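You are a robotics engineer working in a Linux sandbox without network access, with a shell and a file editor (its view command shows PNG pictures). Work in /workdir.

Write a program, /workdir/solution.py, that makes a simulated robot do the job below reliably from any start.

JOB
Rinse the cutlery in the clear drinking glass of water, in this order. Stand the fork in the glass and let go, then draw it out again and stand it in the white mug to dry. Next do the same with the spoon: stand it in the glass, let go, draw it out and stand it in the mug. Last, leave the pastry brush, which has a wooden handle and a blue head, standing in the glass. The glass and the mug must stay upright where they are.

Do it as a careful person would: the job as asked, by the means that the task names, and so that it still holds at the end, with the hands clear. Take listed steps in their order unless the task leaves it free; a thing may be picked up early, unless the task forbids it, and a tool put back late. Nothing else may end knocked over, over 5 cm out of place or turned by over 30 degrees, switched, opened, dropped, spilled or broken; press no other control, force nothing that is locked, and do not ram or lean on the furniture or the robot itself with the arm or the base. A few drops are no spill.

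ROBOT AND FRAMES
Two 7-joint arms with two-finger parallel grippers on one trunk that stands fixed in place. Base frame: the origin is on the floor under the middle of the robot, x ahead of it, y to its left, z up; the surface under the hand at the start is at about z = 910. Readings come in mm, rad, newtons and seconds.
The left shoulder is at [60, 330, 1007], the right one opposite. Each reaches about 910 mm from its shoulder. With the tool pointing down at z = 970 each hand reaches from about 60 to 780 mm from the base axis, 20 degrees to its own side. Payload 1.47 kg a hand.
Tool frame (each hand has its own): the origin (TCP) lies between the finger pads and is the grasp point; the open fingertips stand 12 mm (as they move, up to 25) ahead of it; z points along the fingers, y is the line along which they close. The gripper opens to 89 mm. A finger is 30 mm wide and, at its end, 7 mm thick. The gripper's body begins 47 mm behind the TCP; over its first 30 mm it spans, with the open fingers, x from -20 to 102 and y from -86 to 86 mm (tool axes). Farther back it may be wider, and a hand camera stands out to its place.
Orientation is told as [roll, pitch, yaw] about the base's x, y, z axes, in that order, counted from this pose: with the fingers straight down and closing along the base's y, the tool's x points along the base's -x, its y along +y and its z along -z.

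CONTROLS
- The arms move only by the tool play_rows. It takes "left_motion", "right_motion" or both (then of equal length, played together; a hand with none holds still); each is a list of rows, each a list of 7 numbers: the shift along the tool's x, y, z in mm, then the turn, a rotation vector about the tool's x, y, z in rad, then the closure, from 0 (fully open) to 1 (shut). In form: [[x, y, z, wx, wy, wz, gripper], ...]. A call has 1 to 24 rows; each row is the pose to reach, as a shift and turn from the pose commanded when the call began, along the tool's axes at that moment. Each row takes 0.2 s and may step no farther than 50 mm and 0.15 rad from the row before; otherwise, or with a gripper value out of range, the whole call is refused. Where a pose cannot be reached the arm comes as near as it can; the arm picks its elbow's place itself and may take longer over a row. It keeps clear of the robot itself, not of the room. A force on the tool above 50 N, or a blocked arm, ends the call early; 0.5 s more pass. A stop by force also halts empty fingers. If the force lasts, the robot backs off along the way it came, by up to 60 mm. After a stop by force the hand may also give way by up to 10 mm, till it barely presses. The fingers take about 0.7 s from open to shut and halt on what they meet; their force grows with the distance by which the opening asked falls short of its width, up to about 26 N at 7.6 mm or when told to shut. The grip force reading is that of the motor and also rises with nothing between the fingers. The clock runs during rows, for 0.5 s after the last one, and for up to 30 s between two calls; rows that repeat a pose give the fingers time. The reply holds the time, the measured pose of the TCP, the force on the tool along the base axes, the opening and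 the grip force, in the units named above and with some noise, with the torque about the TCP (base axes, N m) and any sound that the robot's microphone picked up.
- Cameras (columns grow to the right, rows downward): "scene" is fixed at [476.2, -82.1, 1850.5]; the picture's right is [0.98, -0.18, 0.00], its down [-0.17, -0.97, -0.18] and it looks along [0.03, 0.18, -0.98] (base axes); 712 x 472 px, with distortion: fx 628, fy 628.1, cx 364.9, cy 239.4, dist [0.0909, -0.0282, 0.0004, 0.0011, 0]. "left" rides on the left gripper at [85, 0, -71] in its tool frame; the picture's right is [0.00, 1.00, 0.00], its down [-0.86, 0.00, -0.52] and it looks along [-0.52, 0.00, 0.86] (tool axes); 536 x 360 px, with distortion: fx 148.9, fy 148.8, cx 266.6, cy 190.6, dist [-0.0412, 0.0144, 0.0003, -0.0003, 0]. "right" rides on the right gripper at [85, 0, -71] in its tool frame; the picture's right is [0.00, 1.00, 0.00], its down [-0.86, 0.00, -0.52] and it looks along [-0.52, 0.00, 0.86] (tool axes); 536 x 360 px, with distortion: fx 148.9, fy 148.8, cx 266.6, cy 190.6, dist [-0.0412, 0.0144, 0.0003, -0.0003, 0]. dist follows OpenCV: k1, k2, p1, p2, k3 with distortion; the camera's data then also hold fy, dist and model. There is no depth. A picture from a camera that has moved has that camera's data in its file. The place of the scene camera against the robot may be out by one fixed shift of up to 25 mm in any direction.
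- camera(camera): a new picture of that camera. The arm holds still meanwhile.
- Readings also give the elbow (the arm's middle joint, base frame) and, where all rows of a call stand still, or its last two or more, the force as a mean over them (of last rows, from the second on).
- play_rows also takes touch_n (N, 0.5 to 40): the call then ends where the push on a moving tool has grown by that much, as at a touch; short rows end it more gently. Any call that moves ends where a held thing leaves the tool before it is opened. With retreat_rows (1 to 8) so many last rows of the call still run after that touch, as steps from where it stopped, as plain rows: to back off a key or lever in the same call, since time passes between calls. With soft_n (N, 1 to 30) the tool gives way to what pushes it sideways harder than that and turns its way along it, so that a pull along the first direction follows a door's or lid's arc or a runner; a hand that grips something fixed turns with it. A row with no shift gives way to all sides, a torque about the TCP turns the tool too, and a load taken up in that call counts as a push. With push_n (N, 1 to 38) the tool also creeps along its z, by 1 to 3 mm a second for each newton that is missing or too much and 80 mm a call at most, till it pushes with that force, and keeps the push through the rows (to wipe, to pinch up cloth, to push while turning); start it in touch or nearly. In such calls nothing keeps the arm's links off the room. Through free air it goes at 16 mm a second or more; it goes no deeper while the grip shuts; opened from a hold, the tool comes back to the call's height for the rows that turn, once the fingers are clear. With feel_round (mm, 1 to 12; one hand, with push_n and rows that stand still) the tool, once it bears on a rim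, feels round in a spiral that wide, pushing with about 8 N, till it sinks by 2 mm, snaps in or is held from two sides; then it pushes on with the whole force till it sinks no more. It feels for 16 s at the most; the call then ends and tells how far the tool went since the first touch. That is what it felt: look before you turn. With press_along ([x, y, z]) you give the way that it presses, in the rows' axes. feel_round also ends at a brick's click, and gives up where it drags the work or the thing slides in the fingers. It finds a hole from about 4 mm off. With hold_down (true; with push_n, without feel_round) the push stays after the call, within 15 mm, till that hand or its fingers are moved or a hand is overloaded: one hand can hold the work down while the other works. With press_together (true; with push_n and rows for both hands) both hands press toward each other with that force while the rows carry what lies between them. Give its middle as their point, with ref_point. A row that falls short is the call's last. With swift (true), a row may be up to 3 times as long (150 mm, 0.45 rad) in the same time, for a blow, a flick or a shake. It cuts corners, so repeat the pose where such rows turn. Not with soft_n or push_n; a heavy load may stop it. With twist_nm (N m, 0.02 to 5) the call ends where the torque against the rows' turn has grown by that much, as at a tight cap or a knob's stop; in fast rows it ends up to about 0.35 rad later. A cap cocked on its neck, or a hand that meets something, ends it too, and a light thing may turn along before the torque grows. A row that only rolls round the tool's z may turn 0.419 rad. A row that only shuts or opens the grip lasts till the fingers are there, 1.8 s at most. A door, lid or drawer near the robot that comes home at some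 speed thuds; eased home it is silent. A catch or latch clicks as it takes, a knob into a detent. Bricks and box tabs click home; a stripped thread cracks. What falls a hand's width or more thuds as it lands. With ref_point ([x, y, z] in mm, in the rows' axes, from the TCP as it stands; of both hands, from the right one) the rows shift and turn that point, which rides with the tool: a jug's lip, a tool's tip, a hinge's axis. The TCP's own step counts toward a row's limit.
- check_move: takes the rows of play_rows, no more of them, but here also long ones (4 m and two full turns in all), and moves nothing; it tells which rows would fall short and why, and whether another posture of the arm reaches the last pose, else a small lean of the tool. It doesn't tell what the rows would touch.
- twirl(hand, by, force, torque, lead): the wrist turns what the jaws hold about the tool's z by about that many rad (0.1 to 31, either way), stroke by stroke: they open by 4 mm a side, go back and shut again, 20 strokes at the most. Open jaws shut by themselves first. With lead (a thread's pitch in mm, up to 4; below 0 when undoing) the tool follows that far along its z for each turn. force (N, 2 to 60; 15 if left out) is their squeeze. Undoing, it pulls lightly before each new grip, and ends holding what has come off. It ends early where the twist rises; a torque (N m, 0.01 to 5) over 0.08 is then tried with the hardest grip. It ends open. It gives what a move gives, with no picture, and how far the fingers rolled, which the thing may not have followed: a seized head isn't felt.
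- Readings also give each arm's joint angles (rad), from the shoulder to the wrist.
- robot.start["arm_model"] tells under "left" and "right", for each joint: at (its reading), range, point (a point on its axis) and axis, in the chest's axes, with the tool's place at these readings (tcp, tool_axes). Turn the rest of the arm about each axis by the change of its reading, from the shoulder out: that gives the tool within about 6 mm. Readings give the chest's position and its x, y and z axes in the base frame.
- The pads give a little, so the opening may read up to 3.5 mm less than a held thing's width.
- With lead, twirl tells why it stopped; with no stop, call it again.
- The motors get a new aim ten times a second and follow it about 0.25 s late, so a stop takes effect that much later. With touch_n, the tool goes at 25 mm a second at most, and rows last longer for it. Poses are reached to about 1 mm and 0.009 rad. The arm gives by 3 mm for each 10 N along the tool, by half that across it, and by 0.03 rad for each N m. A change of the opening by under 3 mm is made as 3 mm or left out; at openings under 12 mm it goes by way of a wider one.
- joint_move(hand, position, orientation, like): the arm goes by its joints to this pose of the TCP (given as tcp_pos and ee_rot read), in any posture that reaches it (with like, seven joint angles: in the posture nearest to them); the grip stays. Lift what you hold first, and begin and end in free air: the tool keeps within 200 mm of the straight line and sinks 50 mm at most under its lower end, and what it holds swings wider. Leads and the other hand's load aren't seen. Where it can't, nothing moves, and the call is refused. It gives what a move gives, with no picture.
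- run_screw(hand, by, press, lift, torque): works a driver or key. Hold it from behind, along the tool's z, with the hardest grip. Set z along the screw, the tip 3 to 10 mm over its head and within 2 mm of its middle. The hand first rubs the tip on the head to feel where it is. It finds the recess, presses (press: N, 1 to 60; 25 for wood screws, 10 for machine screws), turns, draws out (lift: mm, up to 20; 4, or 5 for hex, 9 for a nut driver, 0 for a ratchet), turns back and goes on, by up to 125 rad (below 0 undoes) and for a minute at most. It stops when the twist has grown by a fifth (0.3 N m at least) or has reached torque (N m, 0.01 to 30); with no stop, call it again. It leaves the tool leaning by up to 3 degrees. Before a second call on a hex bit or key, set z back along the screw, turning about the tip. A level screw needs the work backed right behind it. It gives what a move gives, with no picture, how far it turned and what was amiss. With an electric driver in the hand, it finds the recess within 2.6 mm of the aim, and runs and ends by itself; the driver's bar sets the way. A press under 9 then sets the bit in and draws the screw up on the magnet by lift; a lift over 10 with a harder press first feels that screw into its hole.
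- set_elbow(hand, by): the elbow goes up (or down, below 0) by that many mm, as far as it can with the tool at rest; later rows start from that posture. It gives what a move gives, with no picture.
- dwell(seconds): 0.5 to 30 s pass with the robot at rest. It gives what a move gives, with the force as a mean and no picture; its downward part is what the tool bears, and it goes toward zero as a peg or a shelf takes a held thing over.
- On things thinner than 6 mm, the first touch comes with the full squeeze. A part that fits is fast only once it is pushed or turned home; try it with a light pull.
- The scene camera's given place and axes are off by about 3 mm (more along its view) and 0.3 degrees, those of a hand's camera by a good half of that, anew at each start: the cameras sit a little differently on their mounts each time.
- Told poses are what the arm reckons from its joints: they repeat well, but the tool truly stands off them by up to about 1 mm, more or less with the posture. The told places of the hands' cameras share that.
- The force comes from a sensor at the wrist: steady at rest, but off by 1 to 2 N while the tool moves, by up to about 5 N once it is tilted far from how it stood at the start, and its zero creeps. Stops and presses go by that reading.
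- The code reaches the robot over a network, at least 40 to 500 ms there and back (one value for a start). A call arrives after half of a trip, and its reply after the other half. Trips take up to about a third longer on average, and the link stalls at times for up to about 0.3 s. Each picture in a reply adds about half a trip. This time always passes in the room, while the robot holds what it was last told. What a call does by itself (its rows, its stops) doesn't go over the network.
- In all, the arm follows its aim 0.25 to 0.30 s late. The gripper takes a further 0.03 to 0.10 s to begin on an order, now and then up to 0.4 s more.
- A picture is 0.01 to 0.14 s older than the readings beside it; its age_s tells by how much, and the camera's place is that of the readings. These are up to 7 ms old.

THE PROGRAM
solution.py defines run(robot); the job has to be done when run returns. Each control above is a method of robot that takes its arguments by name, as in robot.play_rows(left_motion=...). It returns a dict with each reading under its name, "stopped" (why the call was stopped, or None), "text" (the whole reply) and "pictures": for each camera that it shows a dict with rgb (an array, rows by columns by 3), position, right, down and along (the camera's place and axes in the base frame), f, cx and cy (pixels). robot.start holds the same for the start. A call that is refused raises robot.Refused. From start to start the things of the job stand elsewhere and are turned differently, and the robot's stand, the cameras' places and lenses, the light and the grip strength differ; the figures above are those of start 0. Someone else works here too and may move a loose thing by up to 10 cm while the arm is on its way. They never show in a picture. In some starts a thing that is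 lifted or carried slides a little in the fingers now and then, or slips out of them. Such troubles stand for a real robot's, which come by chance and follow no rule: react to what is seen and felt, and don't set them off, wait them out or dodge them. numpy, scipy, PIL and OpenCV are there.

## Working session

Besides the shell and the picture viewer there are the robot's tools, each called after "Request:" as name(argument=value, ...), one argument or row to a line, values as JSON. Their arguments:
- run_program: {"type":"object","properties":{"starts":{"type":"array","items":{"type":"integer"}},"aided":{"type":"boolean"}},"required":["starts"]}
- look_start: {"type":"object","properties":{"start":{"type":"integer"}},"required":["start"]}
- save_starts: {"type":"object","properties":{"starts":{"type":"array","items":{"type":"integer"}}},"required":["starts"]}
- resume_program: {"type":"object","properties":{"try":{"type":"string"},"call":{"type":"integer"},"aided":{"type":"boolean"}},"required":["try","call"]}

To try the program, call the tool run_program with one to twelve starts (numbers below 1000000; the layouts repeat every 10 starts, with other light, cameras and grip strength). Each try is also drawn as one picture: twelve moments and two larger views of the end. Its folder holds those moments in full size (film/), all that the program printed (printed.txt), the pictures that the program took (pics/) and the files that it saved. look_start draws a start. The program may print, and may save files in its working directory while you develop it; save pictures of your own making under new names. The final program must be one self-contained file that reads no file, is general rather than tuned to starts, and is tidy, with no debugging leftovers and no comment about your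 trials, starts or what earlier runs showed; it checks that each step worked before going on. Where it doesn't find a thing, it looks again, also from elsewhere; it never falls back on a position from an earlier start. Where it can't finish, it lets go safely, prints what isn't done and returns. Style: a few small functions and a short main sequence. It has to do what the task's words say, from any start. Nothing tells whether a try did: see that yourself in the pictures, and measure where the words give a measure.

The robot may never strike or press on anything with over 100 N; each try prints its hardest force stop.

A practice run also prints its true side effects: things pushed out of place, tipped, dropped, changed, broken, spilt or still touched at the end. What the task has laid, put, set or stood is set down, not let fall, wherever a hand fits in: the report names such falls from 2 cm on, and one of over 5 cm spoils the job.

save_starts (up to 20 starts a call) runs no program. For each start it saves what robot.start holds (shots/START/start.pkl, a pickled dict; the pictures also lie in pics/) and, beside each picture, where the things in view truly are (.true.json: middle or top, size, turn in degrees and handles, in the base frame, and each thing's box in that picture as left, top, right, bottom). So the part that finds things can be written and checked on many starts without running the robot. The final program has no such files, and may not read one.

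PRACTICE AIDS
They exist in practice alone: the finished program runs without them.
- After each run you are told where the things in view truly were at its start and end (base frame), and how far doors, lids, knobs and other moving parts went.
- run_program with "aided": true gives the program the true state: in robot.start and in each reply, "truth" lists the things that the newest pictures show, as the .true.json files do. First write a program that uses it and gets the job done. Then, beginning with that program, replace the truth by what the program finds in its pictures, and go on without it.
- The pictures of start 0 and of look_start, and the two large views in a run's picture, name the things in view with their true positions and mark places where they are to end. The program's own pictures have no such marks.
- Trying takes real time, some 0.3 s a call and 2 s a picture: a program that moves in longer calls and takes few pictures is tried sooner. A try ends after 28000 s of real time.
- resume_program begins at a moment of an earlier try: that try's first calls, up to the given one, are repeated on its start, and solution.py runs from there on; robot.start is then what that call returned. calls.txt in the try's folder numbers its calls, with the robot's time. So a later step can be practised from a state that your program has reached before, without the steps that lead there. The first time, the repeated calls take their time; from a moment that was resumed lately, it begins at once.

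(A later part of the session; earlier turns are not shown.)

```bash
cd /workdir/dev; cat p3b_view.py p4_arm.py p5_see.py
```

```text
# ---------------------------------------------------------------- matching outlines in pictures

def slope_maps(slope, doubt=0.0):
    """Direction and sense of the edges that stand out from the grain and from the doubt."""
    power = (np.abs(slope) ** 2).mean(2)
    power += doubt + 20 * np.quantile(power, 0.3) + 1
    edge, rise = (slope ** 2).mean(2) / power, slope.mean(2) / np.sqrt(power)
    return np.dstack([edge.real, edge.imag, rise.real, rise.imag])


class View:
    """A picture as maps: edge direction (2), brightness slope (2), warm colour, darkness, and being in sight."""

    def __init__(self, picture, arms):
        self.lens, self.clues, self.unseen = picture, (1, 1, 1, 1, 0), 0.25
        self.eye = np.array(picture["position"], float)
        self.frame = np.eye(4)
        self.frame[:3] = np.array([picture[axis] for axis in ("right", "down", "along")]) @ shift(*-self.eye)[:3]
        rgb = cv2.GaussianBlur(picture["rgb"].astype(np.float32), (0, 0), 0.7)
        self.grey = rgb.mean(2) + 8
        self.slope = cv2.Scharr(rgb, -1, 1, 0) + 1j * cv2.Scharr(rgb, -1, 0, 1)
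        warm = np.log((rgb[..., 0] + 8) / (rgb[..., 2] + 8))
        warm = np.tanh((warm - np.median(warm)) / 0.4)
        around = cv2.medianBlur(np.uint8(rgb.mean(2)), 61) + 8.0
        dark = np.tanh(np.log(around / self.grey) / 0.25).clip(-0.3)
        maps = np.dstack([slope_maps(self.slope), warm, dark, np.ones_like(dark)])
        self.maps = {0: np.float32(maps * self.past(arms)[..., None])}

    def past(self, balls):
        """Mask of the pixels that look past the balls."""
        row, column = np.indices(self.grey.shape)[:, 1::4, 1::4]
        rays = np.dstack([column - self.lens["cx"], row - self.lens["cy"], np.full(row.shape, self.lens["f"])])
        centres = place(self.frame, balls[:, :3])
        grazing = (centres ** 2).sum(1) - balls[:, 3] ** 2
        ahead = unit(rays) @ centres[grazing > 0].T
        return cv2.resize(np.float32((ahead < np.sqrt(grazing[grazing > 0])).all(2)), self.grey.shape[::-1])

    def since(self, before, pose=np.eye(4)):
        """What this view shows that another from the same place does not, in a pose's frame; change replaces darkness."""
        gain = np.median(self.grey / before.grey)
        old = (np.abs(gain * before.slope) ** 2).mean(2)
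        change = self.grey - gain * before.grey
        change = (change - cv2.medianBlur(np.uint8(np.clip(2 * change + 128.5, 0, 255)), 21) / 2 + 64) ** 2
        maps = self.maps[0].copy()
        maps[..., :4] = slope_maps(self.slope - gain * before.slope, old)
        maps[..., 5] = change / (change + old / 1000 + 20 * (np.median(change) + 1))
        maps[..., :6] *= maps[..., 6:]
        view = copy.copy(self)
        view.maps, view.clues, view.unseen = {0: maps}, (1, 0, 1, 0, 1), 0.05
        view.frame, view.eye = self.frame @ pose, place(inverse(pose), self.eye[None])[0]
        return view

    def pixels(self, poses, points):
        """Where the points of each pose show, as column + 1j * row."""
        x, y, z = np.moveaxis(place(np.float32(self.frame @ poses), np.float32(points)), -1, 0)
        k1, k2, p1, p2, k3, f, fy, cx, cy = map(float, [*self.lens["dist"], *map(self.lens.get, ("f", "fy", "cx", "cy"))])
        x, y = (np.clip(v / np.maximum(z, 1), -3, 3) for v in (x, y))
        r = np.minimum(x * x + y * y, 6)
        bulge = 1 + r * (k1 + r * (k2 + r * k3)) + 2 * (p1 * y + p2 * x)
        return cx + f * (x * bulge + p2 * r) + 1j * (cy + fy * (y * bulge + p1 * r))

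    def match(self, outline, poses, blur):
        """Summed evidence for the outline at each pose, blurred by so many mm, and the most that there could be."""
        depth = place(self.frame @ poses[len(poses) // 2], outline[:, :3])[:, 2].mean()
        blur = round(2 * blur * self.lens["f"] / max(depth, 100)) / 2
        if blur not in self.maps:
            self.maps[blur] = cv2.GaussianBlur(self.maps[0], (0, 0), blur)
        start, end = self.pixels(poses, outline[:, :3]), self.pixels(poses, outline[:, 3:6])
        middle, length = np.complex64(start + end) / 2, np.abs(end - start) + 1e-6
        normal = 1j * (end - start) / length
        seen = cv2.remap(self.maps[blur], middle.real.copy(), middle.imag.copy(), cv2.INTER_LINEAR)
        clues = (seen[..., 0] * (normal ** 2).real + seen[..., 1] * (normal ** 2).imag,
                 seen[..., 2] * normal.real + seen[..., 3] * normal.imag, seen[..., 4], seen[..., 5], seen[..., 5])
        length, weights = np.minimum(length, 2.5), np.float32(outline[:, 6:])
        found = sum((length * clue) @ weight for clue, weight in zip(clues, weights.T))
        return found, (length * np.maximum(seen[..., 6], self.unseen) + 0.05) @ np.abs(weights).sum(1)


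def grade(outline_from, views, poses, blur, stride=1):
    """For each pose, the share of the possible evidence that the views hold."""
    sums = 0
    for view in views:
        outline = outline_from(place(inverse(poses[len(poses) // 2]), view.eye[None])[0])[::stride] * np.r_[np.ones(6), view.clues]
        outline = outline[outline[:, 6:].any(1)]
        parts = np.array_split(poses, 1 + len(poses) // 4000)
        sums = sums + np.hstack([view.match(outline, part, blur) for part in parts])
    return sums[0] / sums[1]


def search(outline_from, views, posed, spans, steps, pull=0.0, seeds=5):
    """Fits (grade, pose), best first, among posed(*values); the values keep within their spans, pulled toward zero."""
    def judge(values, blur, stride=1):
        far = (values / np.maximum(spans, steps)) ** 2
        doubt = pull * far.sum(1) / (far.sum(1) + 0.15) + (far > 1.5).any(1)
        return grade(outline_from, views, posed(*values.T), blur, stride) - doubt

    steps, random = np.array(steps, float), np.random.default_rng(0)
    grid = np.meshgrid(*(np.arange(-(span // step), span // step + 1) * step for span, step in zip(spans, steps)))
    grid = np.stack(grid, -1).reshape(-1, len(steps))
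    coarse, fits = judge(grid, 3, 3), []
    for _ in range(seeds):
        best = grid[coarse.argmax()]
        coarse[(np.abs(grid - best) < 2.5 * steps).all(1)] = -9
        for size, blur in ((1, 2), (0.6, 1.2), (0.4, 0.7), (0.25, 0), (0.15, 0), (0.1, 0)):
            tries = best + size * steps * random.normal(size=(151, len(steps)))
            tries[75] = best
            fine = judge(tries, blur)
            best = tries[fine.argmax()]
        fits.append((fine.max(), posed(*best[:, None])[0]))
    return sorted(fits, key=lambda fit: -fit[0])


# ---------------------------------------------------------------- keeping clear

FAR = 9000
NO_BALLS = np.zeros((0, 4))
ROOM = {"counter": ((230, -FAR, 0), (FAR, FAR, COUNTER)),
        "cupboards": ((520, -FAR, 1420), (FAR, FAR, FAR)),
        "cupboard light": ((600, -FAR, 1398), (FAR, FAR, FAR)),
        "tap": ((640, 370, 0), (FAR, FAR, 1270)),
        "kettle": ((570, -FAR, 0), (FAR, -175, 1160)),
        "side wall": ((-FAR, -FAR, 0), (FAR, -518, FAR)),
        "head": ((-FAR, -90, 0), (60, 90, FAR))}


def clearance(balls, vessels, others, touching=False):
    """Least gap of each posture's balls to the room, the vessels and other balls; touching lets slim parts meet the counter."""
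    centres = np.float32(balls[..., :3])
    gaps = np.full(centres.shape[:-1], np.inf, np.float32)
    for name, (low, high) in ROOM.items():
        out = np.maximum(np.float32(low) - centres, centres - np.float32(high))
        away = np.linalg.norm(np.maximum(out, 0), axis=-1) + np.minimum(out.max(-1), 0)
        gaps = np.minimum(gaps, away + 50 * (balls[..., 3] < 24) if touching and name == "counter" else away)
    for vessel in vessels:
        side = np.linalg.norm(centres[..., :2] - vessel.centre, axis=-1) - vessel.radius
        above = centres[..., 2] - vessel.rim
        away = np.hypot(np.maximum(side, 0), np.maximum(above, 0)) + np.minimum(np.maximum(side, above), 0)
        gaps = np.minimum(gaps, away)
    others = np.float32(others)
    squares = (centres ** 2).sum(-1)[..., None] + (others[:, :3] ** 2).sum(-1) - 2 * centres @ others[:, :3].T
    gaps = np.minimum(gaps, (np.sqrt(np.maximum(squares, 0)) - others[:, 3]).min(-1, initial=FAR))
    return (gaps - balls[..., 3]).min(-1)


# ---------------------------------------------------------------- one arm

JOINT_STEP = np.array([0.35, 0.28, 0.35, 0.35, 0.6, 0.5, 0.9])
CARRYING_SPACE = (460, -60, 0), (800, 130, 1080)


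class Arm(Chain):
    def __init__(self, cell, side):
        super().__init__(cell.state["arm_model"][side], cell.state["chest position"])
        self.cell, self.side, self.outward = cell, side, 1 if side == "left" else -1
        self.opening = 89.0   # as last asked for
        self.parked = False
        self.reached_in = False   # whether it has gone on from where it last travelled
        self.load = None      # the utensil in the fingers
        self.hold = None      # its pose in the tool frame
        self.fumbles = 0      # setbacks since it was taken

    def read(self, name):
        return np.array(self.cell.state[f"{self.side}_{name}"], float)

    @property
    def q(self):
        return self.read("joint angles")

    @property
    def tcp(self):
        return shift(*self.read("tcp_pos")) @ turn("xyz", *np.degrees(self.read("ee_rot"))) @ TOOL_DOWN

    @property
    def other(self):
        return self.cell.right if self.side == "left" else self.cell.left

    def hand(self):
        return hand_balls(float(self.read("gripper_width")))

    def gripped(self):
        """The place along the utensil that lies between the pads."""
        return inverse(self.hold)[0, 3]

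    def riding(self):
        return np.vstack([self.hand(), self.load.balls_at(self.hold)]) if self.load else self.hand()

    def body(self):
        """Balls that cover the arm as it stands, without its load."""
        hand = self.hand()
        return np.vstack([self.balls(self.q, NO_BALLS), np.c_[place(self.tcp, hand[:, :3]), hand[:, 3]]])

    def around(self):
        """Balls that cover the utensils and the other arm with its load."""
        return np.vstack([self.cell.loose_balls(), self.other.balls(self.other.q, self.other.riding())])

    def rate(self, ways, at_tool, others, touching=False):
        """Cost of each way (a row of tool poses), infinite unless it can be followed clear of all; and its postures."""
        costs, chosen = np.full(len(ways), np.inf), np.zeros((len(ways), 3 * ways.shape[1] - 2, 7))
        for swivel in (0.0, 0.5, -0.5):
            postures, fine = self.follow(ways, swivel)
            slack = np.minimum(postures - self.low, self.high - postures).min((1, 2))
            usable = np.flatnonzero(fine & (slack > 0.12))
            q = postures[usable]
            room = clearance(self.balls(q, at_tool), self.cell.placed_vessels(), others, touching).min(1)
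            cost = (np.where(room < 3, np.inf, (shortfall(room, 30) / 10) ** 2) + 8 * shortfall(slack[usable], 0.45)
                    + 10 * shortfall(q[..., 3].min(1), 0.8) + 10 * shortfall(np.abs(q[..., 5]).min(1), 0.3)
                    + 2 * np.abs(np.diff(q, axis=1)).sum(1).max(1) + 0.4 * np.linalg.norm(q[:, 0] - self.q, axis=1) + abs(swivel))
            better = cost < costs[usable]
            costs[usable[better]], chosen[usable[better]] = cost[better], q[better]
        return costs, chosen

    def go(self, ways, dislike, at_tool, others, touching=False):
        """Travel to the start of the best way that can be reached; tells its number and postures."""
        costs, postures = self.rate(np.array(ways), at_tool, others, touching)
        costs += dislike + min(self.cell.setbacks, 3) * self.cell.random.random(len(costs))
        for _ in range(6):
            best = costs.argmin()
            if np.isinf(costs[best]):
                break
            if self.travel(postures[best, 0]):
                return best, postures[best]
            if self.other.load or self.other.parked:
                costs[np.abs(postures[:, 0] - postures[best, 0]).max(1) < 0.4] = np.inf
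            else:
                self.other.park()
        raise Trouble(f"the {self.side} arm has no clear way")

    def park(self):
        if not self.parked:
            ways = [[aimed((310, self.outward * 330, 1190), -self.outward * heading, 25)] for heading in (30, 45)]
            self.go(ways, [0, 1], self.riding(), self.cell.loose_balls())
            self.parked = True

    def travel(self, goal):
        """Go through free air to a posture; tells whether it got there."""
        self.reached_in = False
        for _ in range(3):
            corners = self.route(goal)
            if corners is None:
                return False
            if all(self.swing(q) for a, b in zip(corners, corners[1:])
                   for q in np.linspace(a, b, 2 + int(np.max(np.abs(b - a) / JOINT_STEP)))[1:]):
                return True
        return False

    def swing(self, q):
        """One short move by the joints; tells whether the arm took that posture."""
        pose = self.pose(q)
        angles = Rotation.from_matrix((pose @ TOOL_DOWN)[:3, :3]).as_euler("xyz")
        try:
            self.call("joint_move", hand=self.side, position=pose[:3, 3].tolist(), orientation=angles.tolist(), like=q.tolist())
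        except self.cell.robot.Refused:
            return False
        return np.linalg.norm(self.balls(self.q, NO_BALLS) - self.balls(q, NO_BALLS), axis=1).max() < 80

    def route(self, goal):
        """Corner postures of a clear joint path to the goal, or None."""
        others, riding, vessels = self.around(), self.riding(), self.cell.placed_vessels()
        ends = clearance(self.balls(np.array([self.q, goal]), riding), vessels, others)
        if ends[1] < 3:
            return None
        ramp = 3 * np.arange(-1, 32)
        wanted = np.minimum(30, np.minimum(ends[0] + ramp, ends[1] + ramp[::-1]))

        def judge(corners):
            steps = np.linspace(corners[:, :-1], corners[:, 1:], 11, axis=2).reshape(len(corners), -1, 7)
            balls = self.balls(steps, riding)
            room = clearance(balls, vessels, others)
            lack = shortfall(room, wanted)
            cost = np.linalg.norm(np.diff(corners, axis=1), axis=2).sum(1) + lack.max(1) / 2 + lack.mean(1)
            if self.load:
                carried = balls[:, :, -6, :3]
                cost += np.linalg.norm(carried - np.clip(carried, *CARRYING_SPACE), axis=2).mean(1) / 15
            best = cost.argmin()
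            return corners[best], lack[best].max(), room[best].min()

        corners, lack, room = judge(np.linspace(self.q, goal, 4)[None])
        if lack < 1 and (not self.load or np.abs(goal - self.q).max() < 0.5):
            return corners[[0, -1]]
        for attempt in range(20):
            variants = np.repeat(corners[None], 50, 0)
            variants[1:, 1:3] = np.clip(self.jostled(corners[1:3], 49), self.low + 0.15, self.high - 0.15)
            corners, lack, room = judge(variants)
            if lack < 3 and attempt >= 3:
                break
        return corners if room >= min(8, ends.min() - 3) else None

    def jostled(self, postures, count):
        """Random variants of a pair of postures, some joints turned and the tool shifted."""
        random = self.cell.random

        def noise(size, spread):
            shared, own = random.normal(size=(count, 1, size)), random.normal(size=(count, 2, size))
            return spread * random.random((count, 1, 1)) ** 2 * (shared + 0.7 * own)

        q = (postures + noise(7, 0.5)).reshape(-1, 7)
        goals = self.pose(q)
        goals[:, :3, 3] = (self.pose(postures)[:, :3, 3] + noise(3, 120)).reshape(-1, 3)
        return self.solve(goals, q, 3)[0].reshape(count, 2, 7)

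    def move(self, *poses, step=15.0, touch=None):
        """Go straight through the poses; with touch (N), tell whether it met something."""
        self.reached_in, path = True, [self.tcp]
        for pose in poses:
            start = path[-1]
            length, angle = gap(start, pose)
            count = int(max(length, 150 * angle) / step) + 1
            path += [between(start, pose, (k + 1) / count) for k in range(count)]
        for k in range(1, len(path), 24):
            steps = inverse(self.tcp) @ np.array(path[k:k + 24])
            if self.rows(np.c_[steps[:, :3, 3], rotation_vector(steps)], **({"touch_n": touch} if touch else {})):
                return True
        if gap(self.tcp, path[-1])[0] > 6:
            raise Trouble(f"the {self.side} arm fell short")
        return False

    def grip(self, opening):
        self.opening = opening
        self.rows(np.zeros((3, 6)))
        return float(self.read("gripper_width"))

    def rows(self, steps, **options):
        closure = np.full(len(steps), 1 - self.opening / 89)
        return self.call("play_rows", **{f"{self.side}_motion": np.c_[steps, closure].tolist()}, **options)

    def call(self, control, **arguments):
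        """Run a control; tells whether it ended at a touch."""
        self.cell.state = getattr(self.cell.robot, control)(**arguments)
        self.parked = False
        if self.load and self.read("gripper_width") < 0.8:
            raise Trouble(f"the {self.lose().name} slipped out")
        stopped = self.cell.state["stopped"]
        if stopped and "as much as was asked" not in stopped:
            raise Trouble(stopped)
        return bool(stopped)

    def take(self, utensil, pose):
        """Shut the fingers on the utensil, which stands at that pose and which they centre."""
        hold = inverse(self.tcp) @ pose
        if not 1.5 < self.grip(0) < utensil.width(inverse(hold)[0, 3]) + 10:
            raise Trouble(f"the {self.side} hand missed the {utensil.name}")
        self.hold = shift(hold[0, 3], 0, hold[2, 3]) @ climb(hold[:3, 0]) @ turn("X", 0 if hold[1, 1] > 0 else 180)
        self.load, self.fumbles = utensil, 0
        utensil.pose, utensil.vessel, utensil.sought, utensil.ruled_out = None, None, 0, []

    def let_go(self, opening):
        utensil, self.load = self.load, None
        self.grip(opening)
        return utensil

    def lose(self):
        """Note that the utensil has fallen, perhaps into the vessel under its head."""
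        utensil, self.load = self.load, None
        pose = self.tcp @ self.hold
        utensil.lost = utensil.dropped = True
        for vessel in self.cell.placed_vessels():
            if np.linalg.norm(place(pose, utensil.spine)[-8, :2] - vessel.centre) < 45:
                set_standing(utensil, vessel, *stance(pose))
        return utensil


# ---------------------------------------------------------------- finding things

OUTLOOKS = (("scene", None), ("scene", None), ("left", (720, 80)), ("right", (470, -30)),
            ("scene", None), ("left", (470, 160)), ("right", (700, -70)))
WORK_MIDDLE, WORK_SPAN, NEAR_SPAN = (580, 0), 300, 125
HAND_CAMERA = shift(85, 0, -71)


class Cell:
    """The robot and what it knows of the things around it."""

    def __init__(self, robot):
        self.robot, self.state = robot, robot.start
        self.random, self.setbacks = np.random.default_rng(0), 0
        self.arms = self.left, self.right = Arm(self, "left"), Arm(self, "right")
        self.utensils = self.fork, self.spoon, self.brush = make_utensils()
        self.vessels = self.glass, self.mug = make_vessels()

    def placed_vessels(self):
        return [vessel for vessel in self.vessels if vessel.pose is not None]

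    def standing_in(self, vessel):
        return [utensil for utensil in self.utensils if utensil.vessel is vessel]

    def loose_balls(self, but=None):
        placed = [utensil for utensil in self.utensils if utensil.pose is not None and utensil is not but]
        return np.vstack([utensil.balls_at(utensil.pose) for utensil in placed] + [NO_BALLS])

    def note(self, thing, pose):
        """Note where a thing is on the counter; what stands in it goes with it."""
        thing.pose, thing.lost, thing.vessel = pose, False, None
        for utensil in self.standing_in(thing):
            set_standing(utensil, thing, *stance(utensil.pose))

    def look(self, camera):
        picture = self.robot.camera(camera=camera)["pictures"][camera]
        return View(picture, np.vstack([arm.body() for arm in self.arms]))


def fits_on_counter(thing, view, centre, span, seeds):
    def posed(x, y, heading):
        return shifts(centre[0] + x, centre[1] + y, COUNTER) @ turns("Z", heading)
    return search(thing.outline, [view], posed, (span, span, thing.half_turn), (7, 7, 6), seeds=seeds)


def find(cell, thing, view, span):
    """Look for a thing on the counter within a span of where it was; tells whether it was found."""
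    rivals = [other for other in (cell.vessels if thing in cell.vessels else cell.utensils) if other is not thing]
    centre = WORK_MIDDLE if span == WORK_SPAN else thing.centre

    def trust(fit):
        expected, refuted = (any(np.linalg.norm(fit[1][:2, 3] - spot) < 30 for spot in spots)
                             for spots in ([] if thing.lost else [centre], thing.ruled_out))
        taken = clearance(np.array([[*fit[1][:2, 3], COUNTER + 10, 0]]), [], NO_BALLS) < 0
        return fit[0] * (1.15 if expected else 0.8 if refuted or taken else 1)

    for mark, pose in sorted(fits_on_counter(thing, view, centre, span, 3 + span // 25), key=trust, reverse=True):
        if trust((mark, pose)) < thing.sure:
            break
        if all(fits_on_counter(rival, view, pose[:2, 3], 15, 3)[0][0] < mark for rival in rivals):
            cell.note(thing, pose)
            return True
    return False


def rule_out(thing, why):
    thing.lost = True
    thing.ruled_out.append(thing.centre)
    raise Trouble(f"the {thing.name} is {why}")


def refind(cell, vessel, views):
    """Look again for a vessel, widely in the first view and closely in all; tells how far it is from where it was."""
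    was, found = vessel.centre, find(cell, vessel, views[0], NEAR_SPAN)
    fits = [fits_on_counter(vessel, view, vessel.centre, 7, 1)[0] for view in views]
    centres = [pose[:2, 3] for mark, pose in fits if mark > 0.5]
    if centres:
        cell.note(vessel, shift(*np.mean(centres, 0), COUNTER))
    elif not found:
        rule_out(vessel, "not where it was")
    return np.linalg.norm(vessel.centre - was)


def set_standing(utensil, vessel, heading, face):
    utensil.vessel = vessel
    utensil.pose = shift(*vessel.centre) @ turn("Z", heading) @ resting(utensil, vessel, face)


def fit_standing(utensil, vessel, views, heading, face, span):
    """Grade and heading of the best match for the handle over the vessel's rim."""
    rest = resting(utensil, vessel, face)
    foot = rest @ shift(*utensil.spine[-1])

    def posed(swing, tilt):
        return shift(*vessel.centre) @ turns("Z", heading + swing) @ foot @ turns("Y", tilt) @ inverse(foot) @ rest

    mark, pose = search(utensil.handle_outline, views, posed, (span, 4), (3, 2), pull=0.02)[0]
    return mark, stance(pose)[0]


def likely_holds(arm):
    """The hold as last known, also upside down after a fall; or rolled, if the opening tells so."""
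    utensil, hold = arm.load, arm.hold
    by_its_faces = arm.read("gripper_width") < 1.3 * utensil.thickness + 1.5
    if by_its_faces != (abs(hold[1, 1]) < 0.7):
        return [hold @ utensil.rolled(arm.gripped(), degrees) for degrees in (-90, 90)]
    return [hold, hold @ shift(z=utensil.edge.max()) @ turn("X", 180)] if utensil.dropped else [hold]


def see_hold(arm, views):
    """Correct the pose of the held utensil, which may have slid or swivelled; the views are in the tool frame."""
    utensil, fits = arm.load, []
    for hold in likely_holds(arm):
        pads = climb(hold[:3, 0])

        def posed(along, across, swivel):
            return pads @ shifts(along, 0, across) @ turns("Y", swivel) @ inverse(pads) @ hold

        fits += search(utensil.outline, views, posed, (65, 24, 60), (5, 4, 2), pull=0.06)
    mark, hold = max(fits, key=lambda fit: fit[0])
    slid = np.linalg.norm(place(hold, utensil.spine) - place(arm.hold, utensil.spine), axis=1).max()
    if mark < np.interp(slid, (10, 25), (0.2, 0.31)):
        raise Trouble(f"the {utensil.name} does not show well in the {arm.side} hand")
    arm.hold, utensil.dropped = hold, False
    if slid > 25:
        raise Trouble(f"the {utensil.name} has slid in the {arm.side} hand")


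def lookout(target, heading, distance, rise):
    """Tool pose whose camera sees the target, clear of its own fingers, from that far and that many degrees above."""
    return aimed(target, heading, 90 - rise) @ shift(z=-distance) @ turn("Y", 15) @ inverse(HAND_CAMERA)


def outlook(cell, camera, spot, distance=400, rises=(55, 70)):
    """A view of the counter from the scene camera, or from a free hand over a spot."""
    if spot is not None and getattr(cell, camera).load:
        camera = getattr(cell, camera).other.side
    for arm in cell.arms:
        if arm.side != camera and not arm.load:
            arm.park()
    if spot is not None:
        arm = getattr(cell, camera)
        headings, rises = np.transpose(list(itertools.product(range(-45, 91, 15), rises)))
        ways = [[lookout((*spot, COUNTER + 40), -arm.outward * heading, distance, rise)] for heading, rise in zip(headings, rises)]
        arm.go(ways, abs(headings - 45) / 30, arm.hand(), arm.around())
    return cell.look(camera)


def seek(cell, thing):
    """Look for a thing on the counter from one outlook after the other."""
    for _ in OUTLOOKS:
        thing.sought += 1
        if find(cell, thing, outlook(cell, *OUTLOOKS[(thing.sought - 1) % len(OUTLOOKS)]), WORK_SPAN):
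            return
    raise Trouble(f"the {thing.name} is not to be seen")


def see_standing(cell, utensil):
    """Look from two sides for the way that the utensil leans in its vessel; tells whether it clearly shows there."""
    vessel, (heading, face) = utensil.vessel, stance(utensil.pose)
    views = [outlook(cell, arm.side, vessel.centre, 330, (40, 50)) for arm in cell.arms]
    attempt(cell, refind, cell, vessel, views)
    for view in views:
        view.clues = (1, 0, 1, 0, 0)
    mark, heading = fit_standing(utensil, vessel, views, heading, face, 180)
    if any(np.cos(np.radians(heading - stance(other.pose)[0])) > 0.9 for other in cell.standing_in(vessel) if other is not utensil):
        return False
    set_standing(utensil, vessel, heading, face)
    return mark > 0.38


def hidden(eyes, points, balls):
    """For each eye, the share of the points that the balls hide."""
    rays, centres = points[:, None] - eyes[:, None, None], balls[:, :3] - eyes[:, None, None]
    share = np.clip((rays * centres).sum(-1) / (rays ** 2).sum(-1), 0, 1)
    return (np.linalg.norm(share[..., None] * rays - centres, axis=-1) < balls[:, 3]).any(2).mean(1)


def show(arm, pose, postures, target):
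    """Have the other hand look from the side while this one carries its utensil to a pose; tells the view."""
    cell, helper = arm.cell, arm.other
    stands = np.array(list(itertools.product(range(-130, 131, 10), (185, 225, 275, 340), (12, 24, 36, 48))))
    tools = np.array([lookout(target, *stand) for stand in stands])
    eyes, points = (tools @ HAND_CAMERA)[:, :3, 3], place(pose @ arm.hold, arm.load.spine[::5])
    along, _, across = (unit(eyes - points.mean(0)) @ (pose @ climb(arm.hold[:3, 0]))[:3, :3]).T
    dislike = (abs(stands[:, 1] - 200) / 50 + abs(stands[:, 2] - 30) / 20 + 20 * along ** 4 + 16 * (abs(across) - 0.35) ** 2
               + 12 * hidden(eyes, points, arm.balls(postures[3], arm.hand())))
    busy = arm.balls(postures[::3], np.vstack([hand_balls(45), arm.load.balls_at(arm.hold)])).reshape(-1, 4)
    helper.go(tools[:, None], dislike, helper.hand(), np.vstack([cell.loose_balls(), busy]))
    before, start = cell.look(helper.side), arm.tcp
    arm.move(pose)
    view = cell.look(helper.side)
    see_hold(arm, [view.since(before, arm.tcp), before.since(view, start)])
    return view
```

```bash
cd /workdir/dev; cat p6_job.py p9_dev.py
```

```text
# ---------------------------------------------------------------- from and to the counter

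def picking_ways(utensil):
    """Ways down to grips with the fingertips on the counter astride the utensil, and how little each is liked."""
    ways, dislike = [], []
    for along, pitch, roll, camera in itertools.product((0, -12, 10, -30, -70), (0, -10, 10, -20, 20), (0, -8, 8), (0, 180)):
        grip = utensil.pose @ shift(utensil.neck + along) @ turn("YXZ", pitch, roll, camera) @ TOOL_DOWN @ shift(z=-17)
        tips = place(grip, np.array([(x, y, 25.0) for x in (-15, 15) for y in (-20, 20)]))
        grip = shift(z=COUNTER - tips[:, 2].min()) @ grip
        ways.append([shift(z=25) @ grip @ shift(z=-95), shift(z=25) @ grip, grip, shift(z=110) @ grip])
        dislike.append(abs(along) / 6 + (pitch / 12) ** 2 + abs(roll) / 5)
    return np.array(ways), dislike


def pick(cell, utensil):
    """Take the utensil by its neck, with the right hand if that reaches it."""
    opening, others = utensil.width(utensil.neck) + 26, cell.loose_balls(utensil)
    for arm in (cell.right, cell.left):
        arm.other.park()
        arm.grip(opening)
        if attempt(cell, arm.go, *picking_ways(utensil), hand_balls(opening), others, True):
            break
    else:
        rule_out(utensil, "out of reach")
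    for _ in range(5):
        best = arm.go(*picking_ways(utensil), hand_balls(opening), others, True)[0]
        view = cell.look(arm.side)
        for vessel in cell.vessels:
            find(cell, vessel, view, 28)
        was = utensil.pose
        if not find(cell, utensil, view, NEAR_SPAN):
            rule_out(utensil, "not where it was")
        if np.less(gap(was, utensil.pose), (10, 0.1)).all():
            break
    _, near, grip, lifted = picking_ways(utensil)[0][best]
    if (arm.move(near, shift(z=10) @ grip, step=5, touch=6)
            or not arm.move(shift(z=-6) @ grip, step=0.8, touch=3) or arm.tcp[2, 3] > grip[2, 3] + 7):
        raise Trouble(f"the fingers did not come down on the counter beside the {utensil.name}")
    arm.take(utensil, utensil.pose)
    arm.move(lifted)


def lay_down(arm):
    """Set the held utensil down on a free part of the counter."""
    cell, riding = arm.cell, arm.riding()
    ways, dislike = [], []
    for x, y, heading, slope, face in itertools.product((450, 510), (-40, 30, 100), range(0, 360, 45), (0, 20, 40), (0, 180)):
        tool = shift(x, y) @ turn("ZYX", heading, slope, face) @ inverse(arm.hold)
        tool = shift(z=COUNTER - (place(tool, riding[:, :3])[:, 2] - riding[:, 3]).min()) @ tool
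        ways.append([shift(z=100) @ tool, tool, shift(z=20) @ tool @ shift(z=-70)])
        dislike.append(((tool @ arm.hold)[2, 3] - COUNTER) / 4 + slope / 4 + face / 40)
    arm.other.park()
    _, down, away = ways[arm.go(ways, dislike, riding, cell.loose_balls(), True)[0]]
    arm.move(shift(z=-30) @ down, step=3, touch=8)
    pose = arm.tcp @ arm.hold
    utensil = arm.let_go(36)
    utensil.pose, utensil.dropped = shift(*pose[:2, 3], COUNTER) @ turn("Z", stance(pose)[0]), True
    arm.move(away)


# ---------------------------------------------------------------- from hand to hand

def handle_grip(utensil, face, slant=35):
    """Tool pose, in the utensil's frame, that takes the end of the handle from behind and below."""
    return shift(*utensil.at(utensil.along[0] + 19)) @ turn("XYZ", face, 90 - slant, 180) @ shift(z=-4)


def taking_way(grip):
    return [grip @ shift(z=-75), grip, shift(z=40) @ grip]


def hand_over(giver, taker):
    cell, utensil = giver.cell, giver.load
    offers, taking, dislike = [], [], []
    for x, y, z, heading, slope, face in itertools.product(
            (440, 490, 540), (-20, 40, 100), (1030, 1070, 1120, 1170), (-60, -80, -100), (40, 55), (0, 180)):
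        offer = shift(x, y, z) @ turn("ZYX", heading, slope, face)
        if (offer @ inverse(giver.hold))[2, 2] < 0.3:
            offers.append(offer)
            taking.append(taking_way(offer @ handle_grip(utensil, face)))
            dislike.append(abs(x - 490) / 40 + abs(y - 40) / 60 + (z - 1030) / 50)
    dislike += taker.rate(np.array(taking), hand_balls(45), cell.loose_balls())[0]
    giving = [[tool @ shift(z=-65), tool] for tool in offers @ inverse(giver.hold)]
    best, postures = giver.go(giving, dislike, giver.riding(), cell.loose_balls())
    taker.grip(45)
    show(giver, giving[best][1], postures, place(offers[best], utensil.spine)[25])

    pose, slants = giver.tcp @ giver.hold, np.array([35, 27, 43])
    taking = [taking_way(pose @ handle_grip(utensil, stance(pose)[1], slant)) for slant in slants]
    others = np.vstack([cell.loose_balls(), giver.body()])
    _, grip, lifted = taking[taker.go([way[:2] for way in taking], abs(slants - 35) / 2, hand_balls(45), others)[0]]
    taker.move(grip)
    taker.take(utensil, pose)
    giver.let_go(40)
    giver.move(giver.tcp @ shift(z=-65))
    taker.move(lifted)


# ---------------------------------------------------------------- into and out of a vessel

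LEANS = np.array([15, 21, 27])


def standing_ways(arm, vessel, paths):
    """Tool ways for paths of the utensil into the vessel: from beside it, in, and away again."""
    over, down, rest = np.moveaxis(shift(*vessel.centre) @ paths, -3, 0)
    beside = over.copy()
    beside[..., :2, 3] -= 45 * unit(over[..., :2, 0])
    tools = np.stack([beside, over, down, rest], -3) @ inverse(arm.hold)
    return np.concatenate([tools, tools[..., 3:, :, :] @ shift(z=-70)], -3)


def hover(arm, vessel):
    """Hold the utensil over the vessel and see both; tells the path in and the view."""
    cell, utensil = arm.cell, arm.load
    liked = -20 if vessel is cell.glass else -15 if utensil is cell.fork else -75
    paths, dislike = [], []
    for lean, face in itertools.product(LEANS, (0, 180)):
        path = way_in(utensil, vessel, lean, face)
        camera_below = (path[1] @ inverse(arm.hold))[2, 0] < 0
        for heading in range(-120, 91, 10):
            paths.append(turn("Z", heading) @ path)
            dislike.append(abs(lean - 18) / 6 + 3 * camera_below + abs(heading - liked) / 20)
    ways = standing_ways(arm, vessel, np.array(paths))
    best, postures = arm.go(ways, dislike, hand_balls(36), cell.loose_balls())
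    view = show(arm, ways[best, 1], postures, (*vessel.centre, vessel.rim + 60))
    if refind(cell, vessel, [view, cell.look(arm.side)]) > 25:
        raise Trouble(f"the {vessel.name} stands elsewhere")
    return paths[best], view


def stand(arm, vessel):
    """Lower the utensil to the floor of the vessel, lean it to the rim and let go."""
    cell, utensil = arm.cell, arm.load
    path, before = hover(arm, vessel)
    way = standing_ways(arm, vessel, path)[1:]
    if np.isinf(arm.rate(way[None], hand_balls(36), arm.around())[0][0]):
        raise Trouble(f"the way into the {vessel.name} is not clear")
    over, down = way[:2]
    arm.move(over, step=10)
    touched = (arm.move(shift(z=18) @ down, step=5, touch=5) or arm.move(shift(z=-26) @ down, step=0.8, touch=2.5))
    rise = arm.tcp[2, 3] - down[2, 3]
    if not touched or rise > 30:
        raise Trouble(f"the {utensil.name} did not come down on the floor of the {vessel.name}")
    if refind(cell, vessel, [cell.look(arm.other.side), cell.look(arm.side)]) > 15:
        raise Trouble(f"the {vessel.name} stands elsewhere")
    arm.hold = arm.hold @ shift(x=rise / -path[1][2, 0])
    down, rest = standing_ways(arm, vessel, path)[2:4]
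    arm.move(shift(z=1.5) @ down, rest, step=6)
    release(arm, vessel)
    view = cell.look(arm.other.side)
    refind(cell, vessel, [view, cell.look(arm.side)])
    utensil.lost = fit_standing(utensil, vessel, [view.since(before)], *stance(utensil.pose), 20)[0] < 0.25


def release(arm, vessel):
    set_standing(arm.load, vessel, *stance(arm.tcp @ arm.hold))
    arm.let_go(36)
    arm.move(arm.tcp @ shift(z=-70))


def regrip(arm, utensil):
    """Take a standing utensil by its handle; tells the tool's way up and out of the vessel."""
    cell, vessel, pose = arm.cell, utensil.vessel, utensil.pose
    heading, face = stance(pose)
    grip = handle_grip(utensil, face)
    paths = [shift(*vessel.centre) @ turn("Z", heading) @ way_in(utensil, vessel, lean, face) @ grip for lean in LEANS]
    ways = [[pose @ grip @ shift(z=-70), pose @ grip, shift(z=8) @ down, over] for over, down, _ in paths]
    arm.other.park()
    _, grip, *out = ways[arm.go(ways, abs(LEANS - 20) / 6, hand_balls(45), cell.loose_balls(utensil))[0]]
    arm.grip(45)
    arm.move(grip, step=12)
    utensil.lost = True
    arm.take(utensil, pose)
    utensil.lost = False
    return out


def draw_out(arm, utensil):
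    arm.move(*regrip(arm, utensil), step=10)


def seek_in(cell, utensil):
    """Feel for a utensil that should stand in a vessel, then look and feel again; one that fell in is drawn out."""
    vessel = utensil.vessel
    utensil.sought += 1
    if utensil.sought > 2:
        utensil.vessel, utensil.sought = None, 0
    elif utensil.sought == 2 and see_standing(cell, utensil):
        utensil.lost = False
    elif utensil.dropped:
        draw_out(cell.left, utensil)
    else:
        regrip(cell.left, utensil)
        release(cell.left, vessel)


# ---------------------------------------------------------------- the job

def withdraw(arm):
    """Get a hand out of close quarters after a step has gone wrong."""
    cell = arm.cell
    if arm.load:
        lack = COUNTER + 125 - place(arm.tcp @ arm.hold, arm.load.spine)[:, 2].min()
        if lack > 10 and clearance(arm.balls(arm.q, arm.riding())[-11:], cell.placed_vessels(), cell.loose_balls()) < 10:
            arm.move(shift(z=lack) @ arm.tcp, step=10)
    elif arm.opening == 0 or arm.reached_in and clearance(arm.body()[11:], cell.placed_vessels(), arm.around()) < 15:
        arm.grip(max(arm.opening, 36))
        arm.move(arm.tcp @ shift(z=-75))


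def next_step(cell, utensil, vessel):
    left, right = cell.arms
    missing = [thing for thing in (*cell.vessels, utensil) if thing.lost]
    if missing:
        (seek_in if missing[0].vessel else seek)(cell, missing[0])
    elif left.load and left.gripped() < -45 and left.fumbles < 5:
        stand(left, vessel)
    elif left.load or right.load and right.fumbles >= 4:
        lay_down(left if left.load else right)
    elif right.load:
        hand_over(right, left)
    elif utensil.vessel:
        draw_out(left, utensil)
    else:
        pick(cell, utensil)


def attempt(cell, step, *arguments):
    """Run a step; tells whether it worked."""
    try:
        step(*arguments)
    except (Trouble, cell.robot.Refused) as trouble:
        print(trouble)
        return False
    return True


def bring(cell, utensil, vessel):
    """Step on, from whatever has happened, till the utensil is seen standing in the vessel; tells whether it is."""
    cell.setbacks = 0
    while utensil.lost or utensil.vessel is not vessel:
        if cell.setbacks > 10:
            return False
        if not attempt(cell, next_step, cell, utensil, vessel):
            cell.setbacks += 1
            for arm in cell.arms:
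                arm.fumbles += 1
                attempt(cell, withdraw, arm)
    return True


def clear_hands(cell):
    for arm in (cell.right, cell.left):
        if arm.load:
            attempt(cell, lay_down, arm)
        attempt(cell, arm.park)


def run(robot):
    cell = Cell(robot)
    steps = [(cell.fork, cell.glass), (cell.fork, cell.mug),
             (cell.spoon, cell.glass), (cell.spoon, cell.mug),
             (cell.brush, cell.glass)]
    for thing in (*cell.vessels, *cell.utensils):
        attempt(cell, seek, cell, thing)
    while steps and bring(cell, *steps[0]):
        steps.pop(0)
    clear_hands(cell)
    for utensil, vessel in steps:
        print(f"not done: {utensil.name} into {vessel.name}")


# ================= development wrapper: only logs =================
import pickle, time, traceback
LOG, TEXT, TRUTH, CTX = [], [], {}, {}
USE_TRUTH = False
def say(*a): TEXT.append(' '.join(str(x) for x in a))
def true_pose(o, near):
    c = [shift(*o['centre']) @ turn('ZYX', o['yaw'], s * t, r) @ shift(z=-o['size'][2] / 2) for s in (1, -1) for t, r in ((o['tilt'], 0), (180 - o['tilt'], 180))]
    return min(c, key=lambda p: gap(p, near)[1])
def truth_of(thing):
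    if isinstance(thing, Vessel):
        n = {'glass': 'tumbler', 'mug': 'mug'}[thing.name]
        if n + '_top' in TRUTH: return np.array(TRUTH[n + '_top']['top'][:2])
        return np.array(TRUTH[n]['centre'][:2]) if n == 'tumbler' and n in TRUTH else None
    return TRUTH.get(thing.name)
def _look(cell, camera):
    r = cell.robot.camera(camera=camera)
    t = {o['name'] + ('_top' if 'top' in o else ''): o for o in r.get('truth', [])}
    TRUTH.update(t)
    arms = np.vstack([arm.body() for arm in cell.arms])
    v = View(r['pictures'][camera], arms); v.n = len(LOG)
    LOG.append(dict(camera=camera, picture=r['pictures'][camera], arms=arms, truth=dict(TRUTH), fresh=list(t), step=CTX.get('step'), calls=[]))
    return v
Cell.look = _look
_since = View.since
def since(s, b, *a):
    v = _since(s, b, *a); v.before = b.n; return v
View.since = since
_search = search
def search(*a, **k):
    f = _search(*a, **k); CTX.setdefault('fits', []).append(f); return f
_find = find
def find(cell, thing, view, span):
    views = [view]
    CTX['fits'] = []; was, lost = thing.pose, thing.lost; t0 = time.process_time()
    ok = _find(cell, thing, view, span); tr = truth_of(thing); e = ''
    if tr is not None and ok:
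        e = (thing.centre - tr).round(0) if isinstance(thing, Vessel) else (((thing.centre - tr['centre'][:2]) @ thing.pose[:2, :2]).round(0), round((bearing(thing.pose[:3, 0]) - tr['yaw'] + 180) % 360 - 180))
    LOG[views[0].n]['calls'].append(('find', thing.name, [v.n for v in views], span, was, lost))
    say('    find', thing.name, [v.n for v in views], span, ok, 'grade %.2f' % CTX['fits'][0][0][0], 'rivals', [round(float(f[0][0]), 2) for f in CTX['fits'][1:]], thing.centre.round(0) if ok else '', 'err', e, 'cpu %.1f' % (time.process_time() - t0))
    return ok
_refind = refind
def refind(cell, vessel, views):
    r = _refind(cell, vessel, views); tr = truth_of(vessel)
    LOG[views[0].n]['calls'].append(('refind', vessel.name, [v.n for v in views], vessel.centre))
    say('    refind', vessel.name, [round(float(f[0][0]), 2) for f in CTX['fits'][-2:]], 'moved %.0f' % r, 'err', (vessel.centre - tr).round(0) if tr is not None else '')
    return r
_see_hold = see_hold
def see_hold(arm, views):
    CTX['fits'] = []; u, was, view = arm.load, arm.hold, views[0]
    LOG[view.n]['calls'].append(('hold', u.name, view.before, arm.side, arm.tcp, was))
    try: _see_hold(arm, views)
    finally:
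        ends = u.spine[[5, -1]]; P = arm.tcp @ arm.hold; tr = truth_of(u); e = ''
        if tr:
            T = true_pose(tr, P); e = 'err %s prior err %s' % tuple(((place(X, ends) - place(T, ends)) @ T[:3, :3]).round(0).tolist() for X in (P, arm.tcp @ was))
        d = place(inverse(arm.hold), view.eye[None])[0]
        say('    hold', arm.side, u.name, view.n, 'grade', [round(float(f[0][0]), 2) for f in CTX['fits']], 'w', arm.read('gripper_width'), 'eye', d.round(0), 'change', ((place(arm.hold, ends) - place(was, ends)) @ was[:3, :3]).round(0)[:, [0, 2]].tolist(), e)
_fit_standing = fit_standing
def fit_standing(u, vessel, views, heading, face, span):
    LOG[views[0].n]['calls'].append(('standing', u.name, getattr(views[0], 'before', None), vessel.name, vessel.centre, u.pose, span, [v.n for v in views]))
    r = _fit_standing(u, vessel, views, heading, face, span); tr = truth_of(u); e = ''
    if tr and u.pose is not None:
        T = true_pose(tr, u.pose); e = ((place(u.pose, u.spine[[5]]) - place(T, u.spine[[5]])) @ T[:3, :3]).round(0), round(stance(T)[0])
    say('    standing', u.name, views[0].n, span, 'grade %.2f' % r[0], 'heading %.0f -> %.0f' % (heading, r[1]), 'err', e)
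    return r
def traced(f):
    def g(*a):
        cell = a[0] if isinstance(a[0], Cell) else a[0].cell; CTX['step'] = f.__name__
        say(f.__name__, [getattr(x, 'name', getattr(x, 'side', '')) for x in a], 'call', CTX['n'], 't %.0f' % cell.state['clock'])
        try: return f(*a)
        except Trouble as t:
            say('  TROUBLE', t, 'call', CTX['n']); raise
    return g
pick, lay_down, hand_over, stand, draw_out, seek, seek_in = map(traced, (pick, lay_down, hand_over, stand, draw_out, seek, seek_in))
_rate = Arm.rate
def rate(s, *a):
    r = _rate(s, *a); CTX['cost'] = r[0].copy(); return r
Arm.rate = rate
_go = Arm.go
def go(s, ways, *a):
    t0, n0 = time.process_time(), CTX['n']; b, q = _go(s, ways, *a)
    say('    go', s.side, b, 'of', len(ways), np.array(ways)[b][0][:3, 3].round(0), 'q', q[0].round(1), 'calls', CTX['n'] - n0, 'cpu %.1f' % (time.process_time() - t0)); return b, q
Arm.go = go
_route = Arm.route
def route(s, goal):
    r = _route(s, goal)
    if r is None: say('    NO ROUTE', s.side)
    return r
Arm.route = route
_swing = Arm.swing
def swing(s, q):
    r = _swing(s, q)
    if not r: say('    SWING FAILED' if not r else '    SWING OFF', s.side, q.round(2), s.q.round(2))
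    return r
Arm.swing = swing
_move = Arm.move
def move(s, *p, **k):
    r = _move(s, *p, **k)
    if r: say('    touch', s.side, k, 'left', (s.tcp[:3, 3] - p[-1][:3, 3]).round(1), s.read('force'))
    return r
Arm.move = move
_take = Arm.take
def take(s, u, pose):
    try: _take(s, u, pose)
    finally: say('    take', s.side, s.read('gripper_width'), s.read('force'))
Arm.take = take
class Counting:
    def __init__(s, robot): s.robot, s.start, s.Refused = robot, robot.start, robot.Refused
    def __getattr__(s, name):
        def f(**k):
            CTX['n'] += 1; return getattr(s.robot, name)(**k)
        return f
_run = run
def run(robot):
    CTX['n'] = 0; np.set_printoptions(suppress=True)
    try: _run(Counting(robot))
    except Exception: print(traceback.format_exc())
    say('END calls', CTX['n'], 'cpu %.0f' % time.process_time())
    open('debug.txt', 'w').write('\n'.join(TEXT) + '\n')
    for l in LOG: l['picture'] = dict(l['picture'])
    pickle.dump(LOG, open('log.pkl', 'wb'))
```

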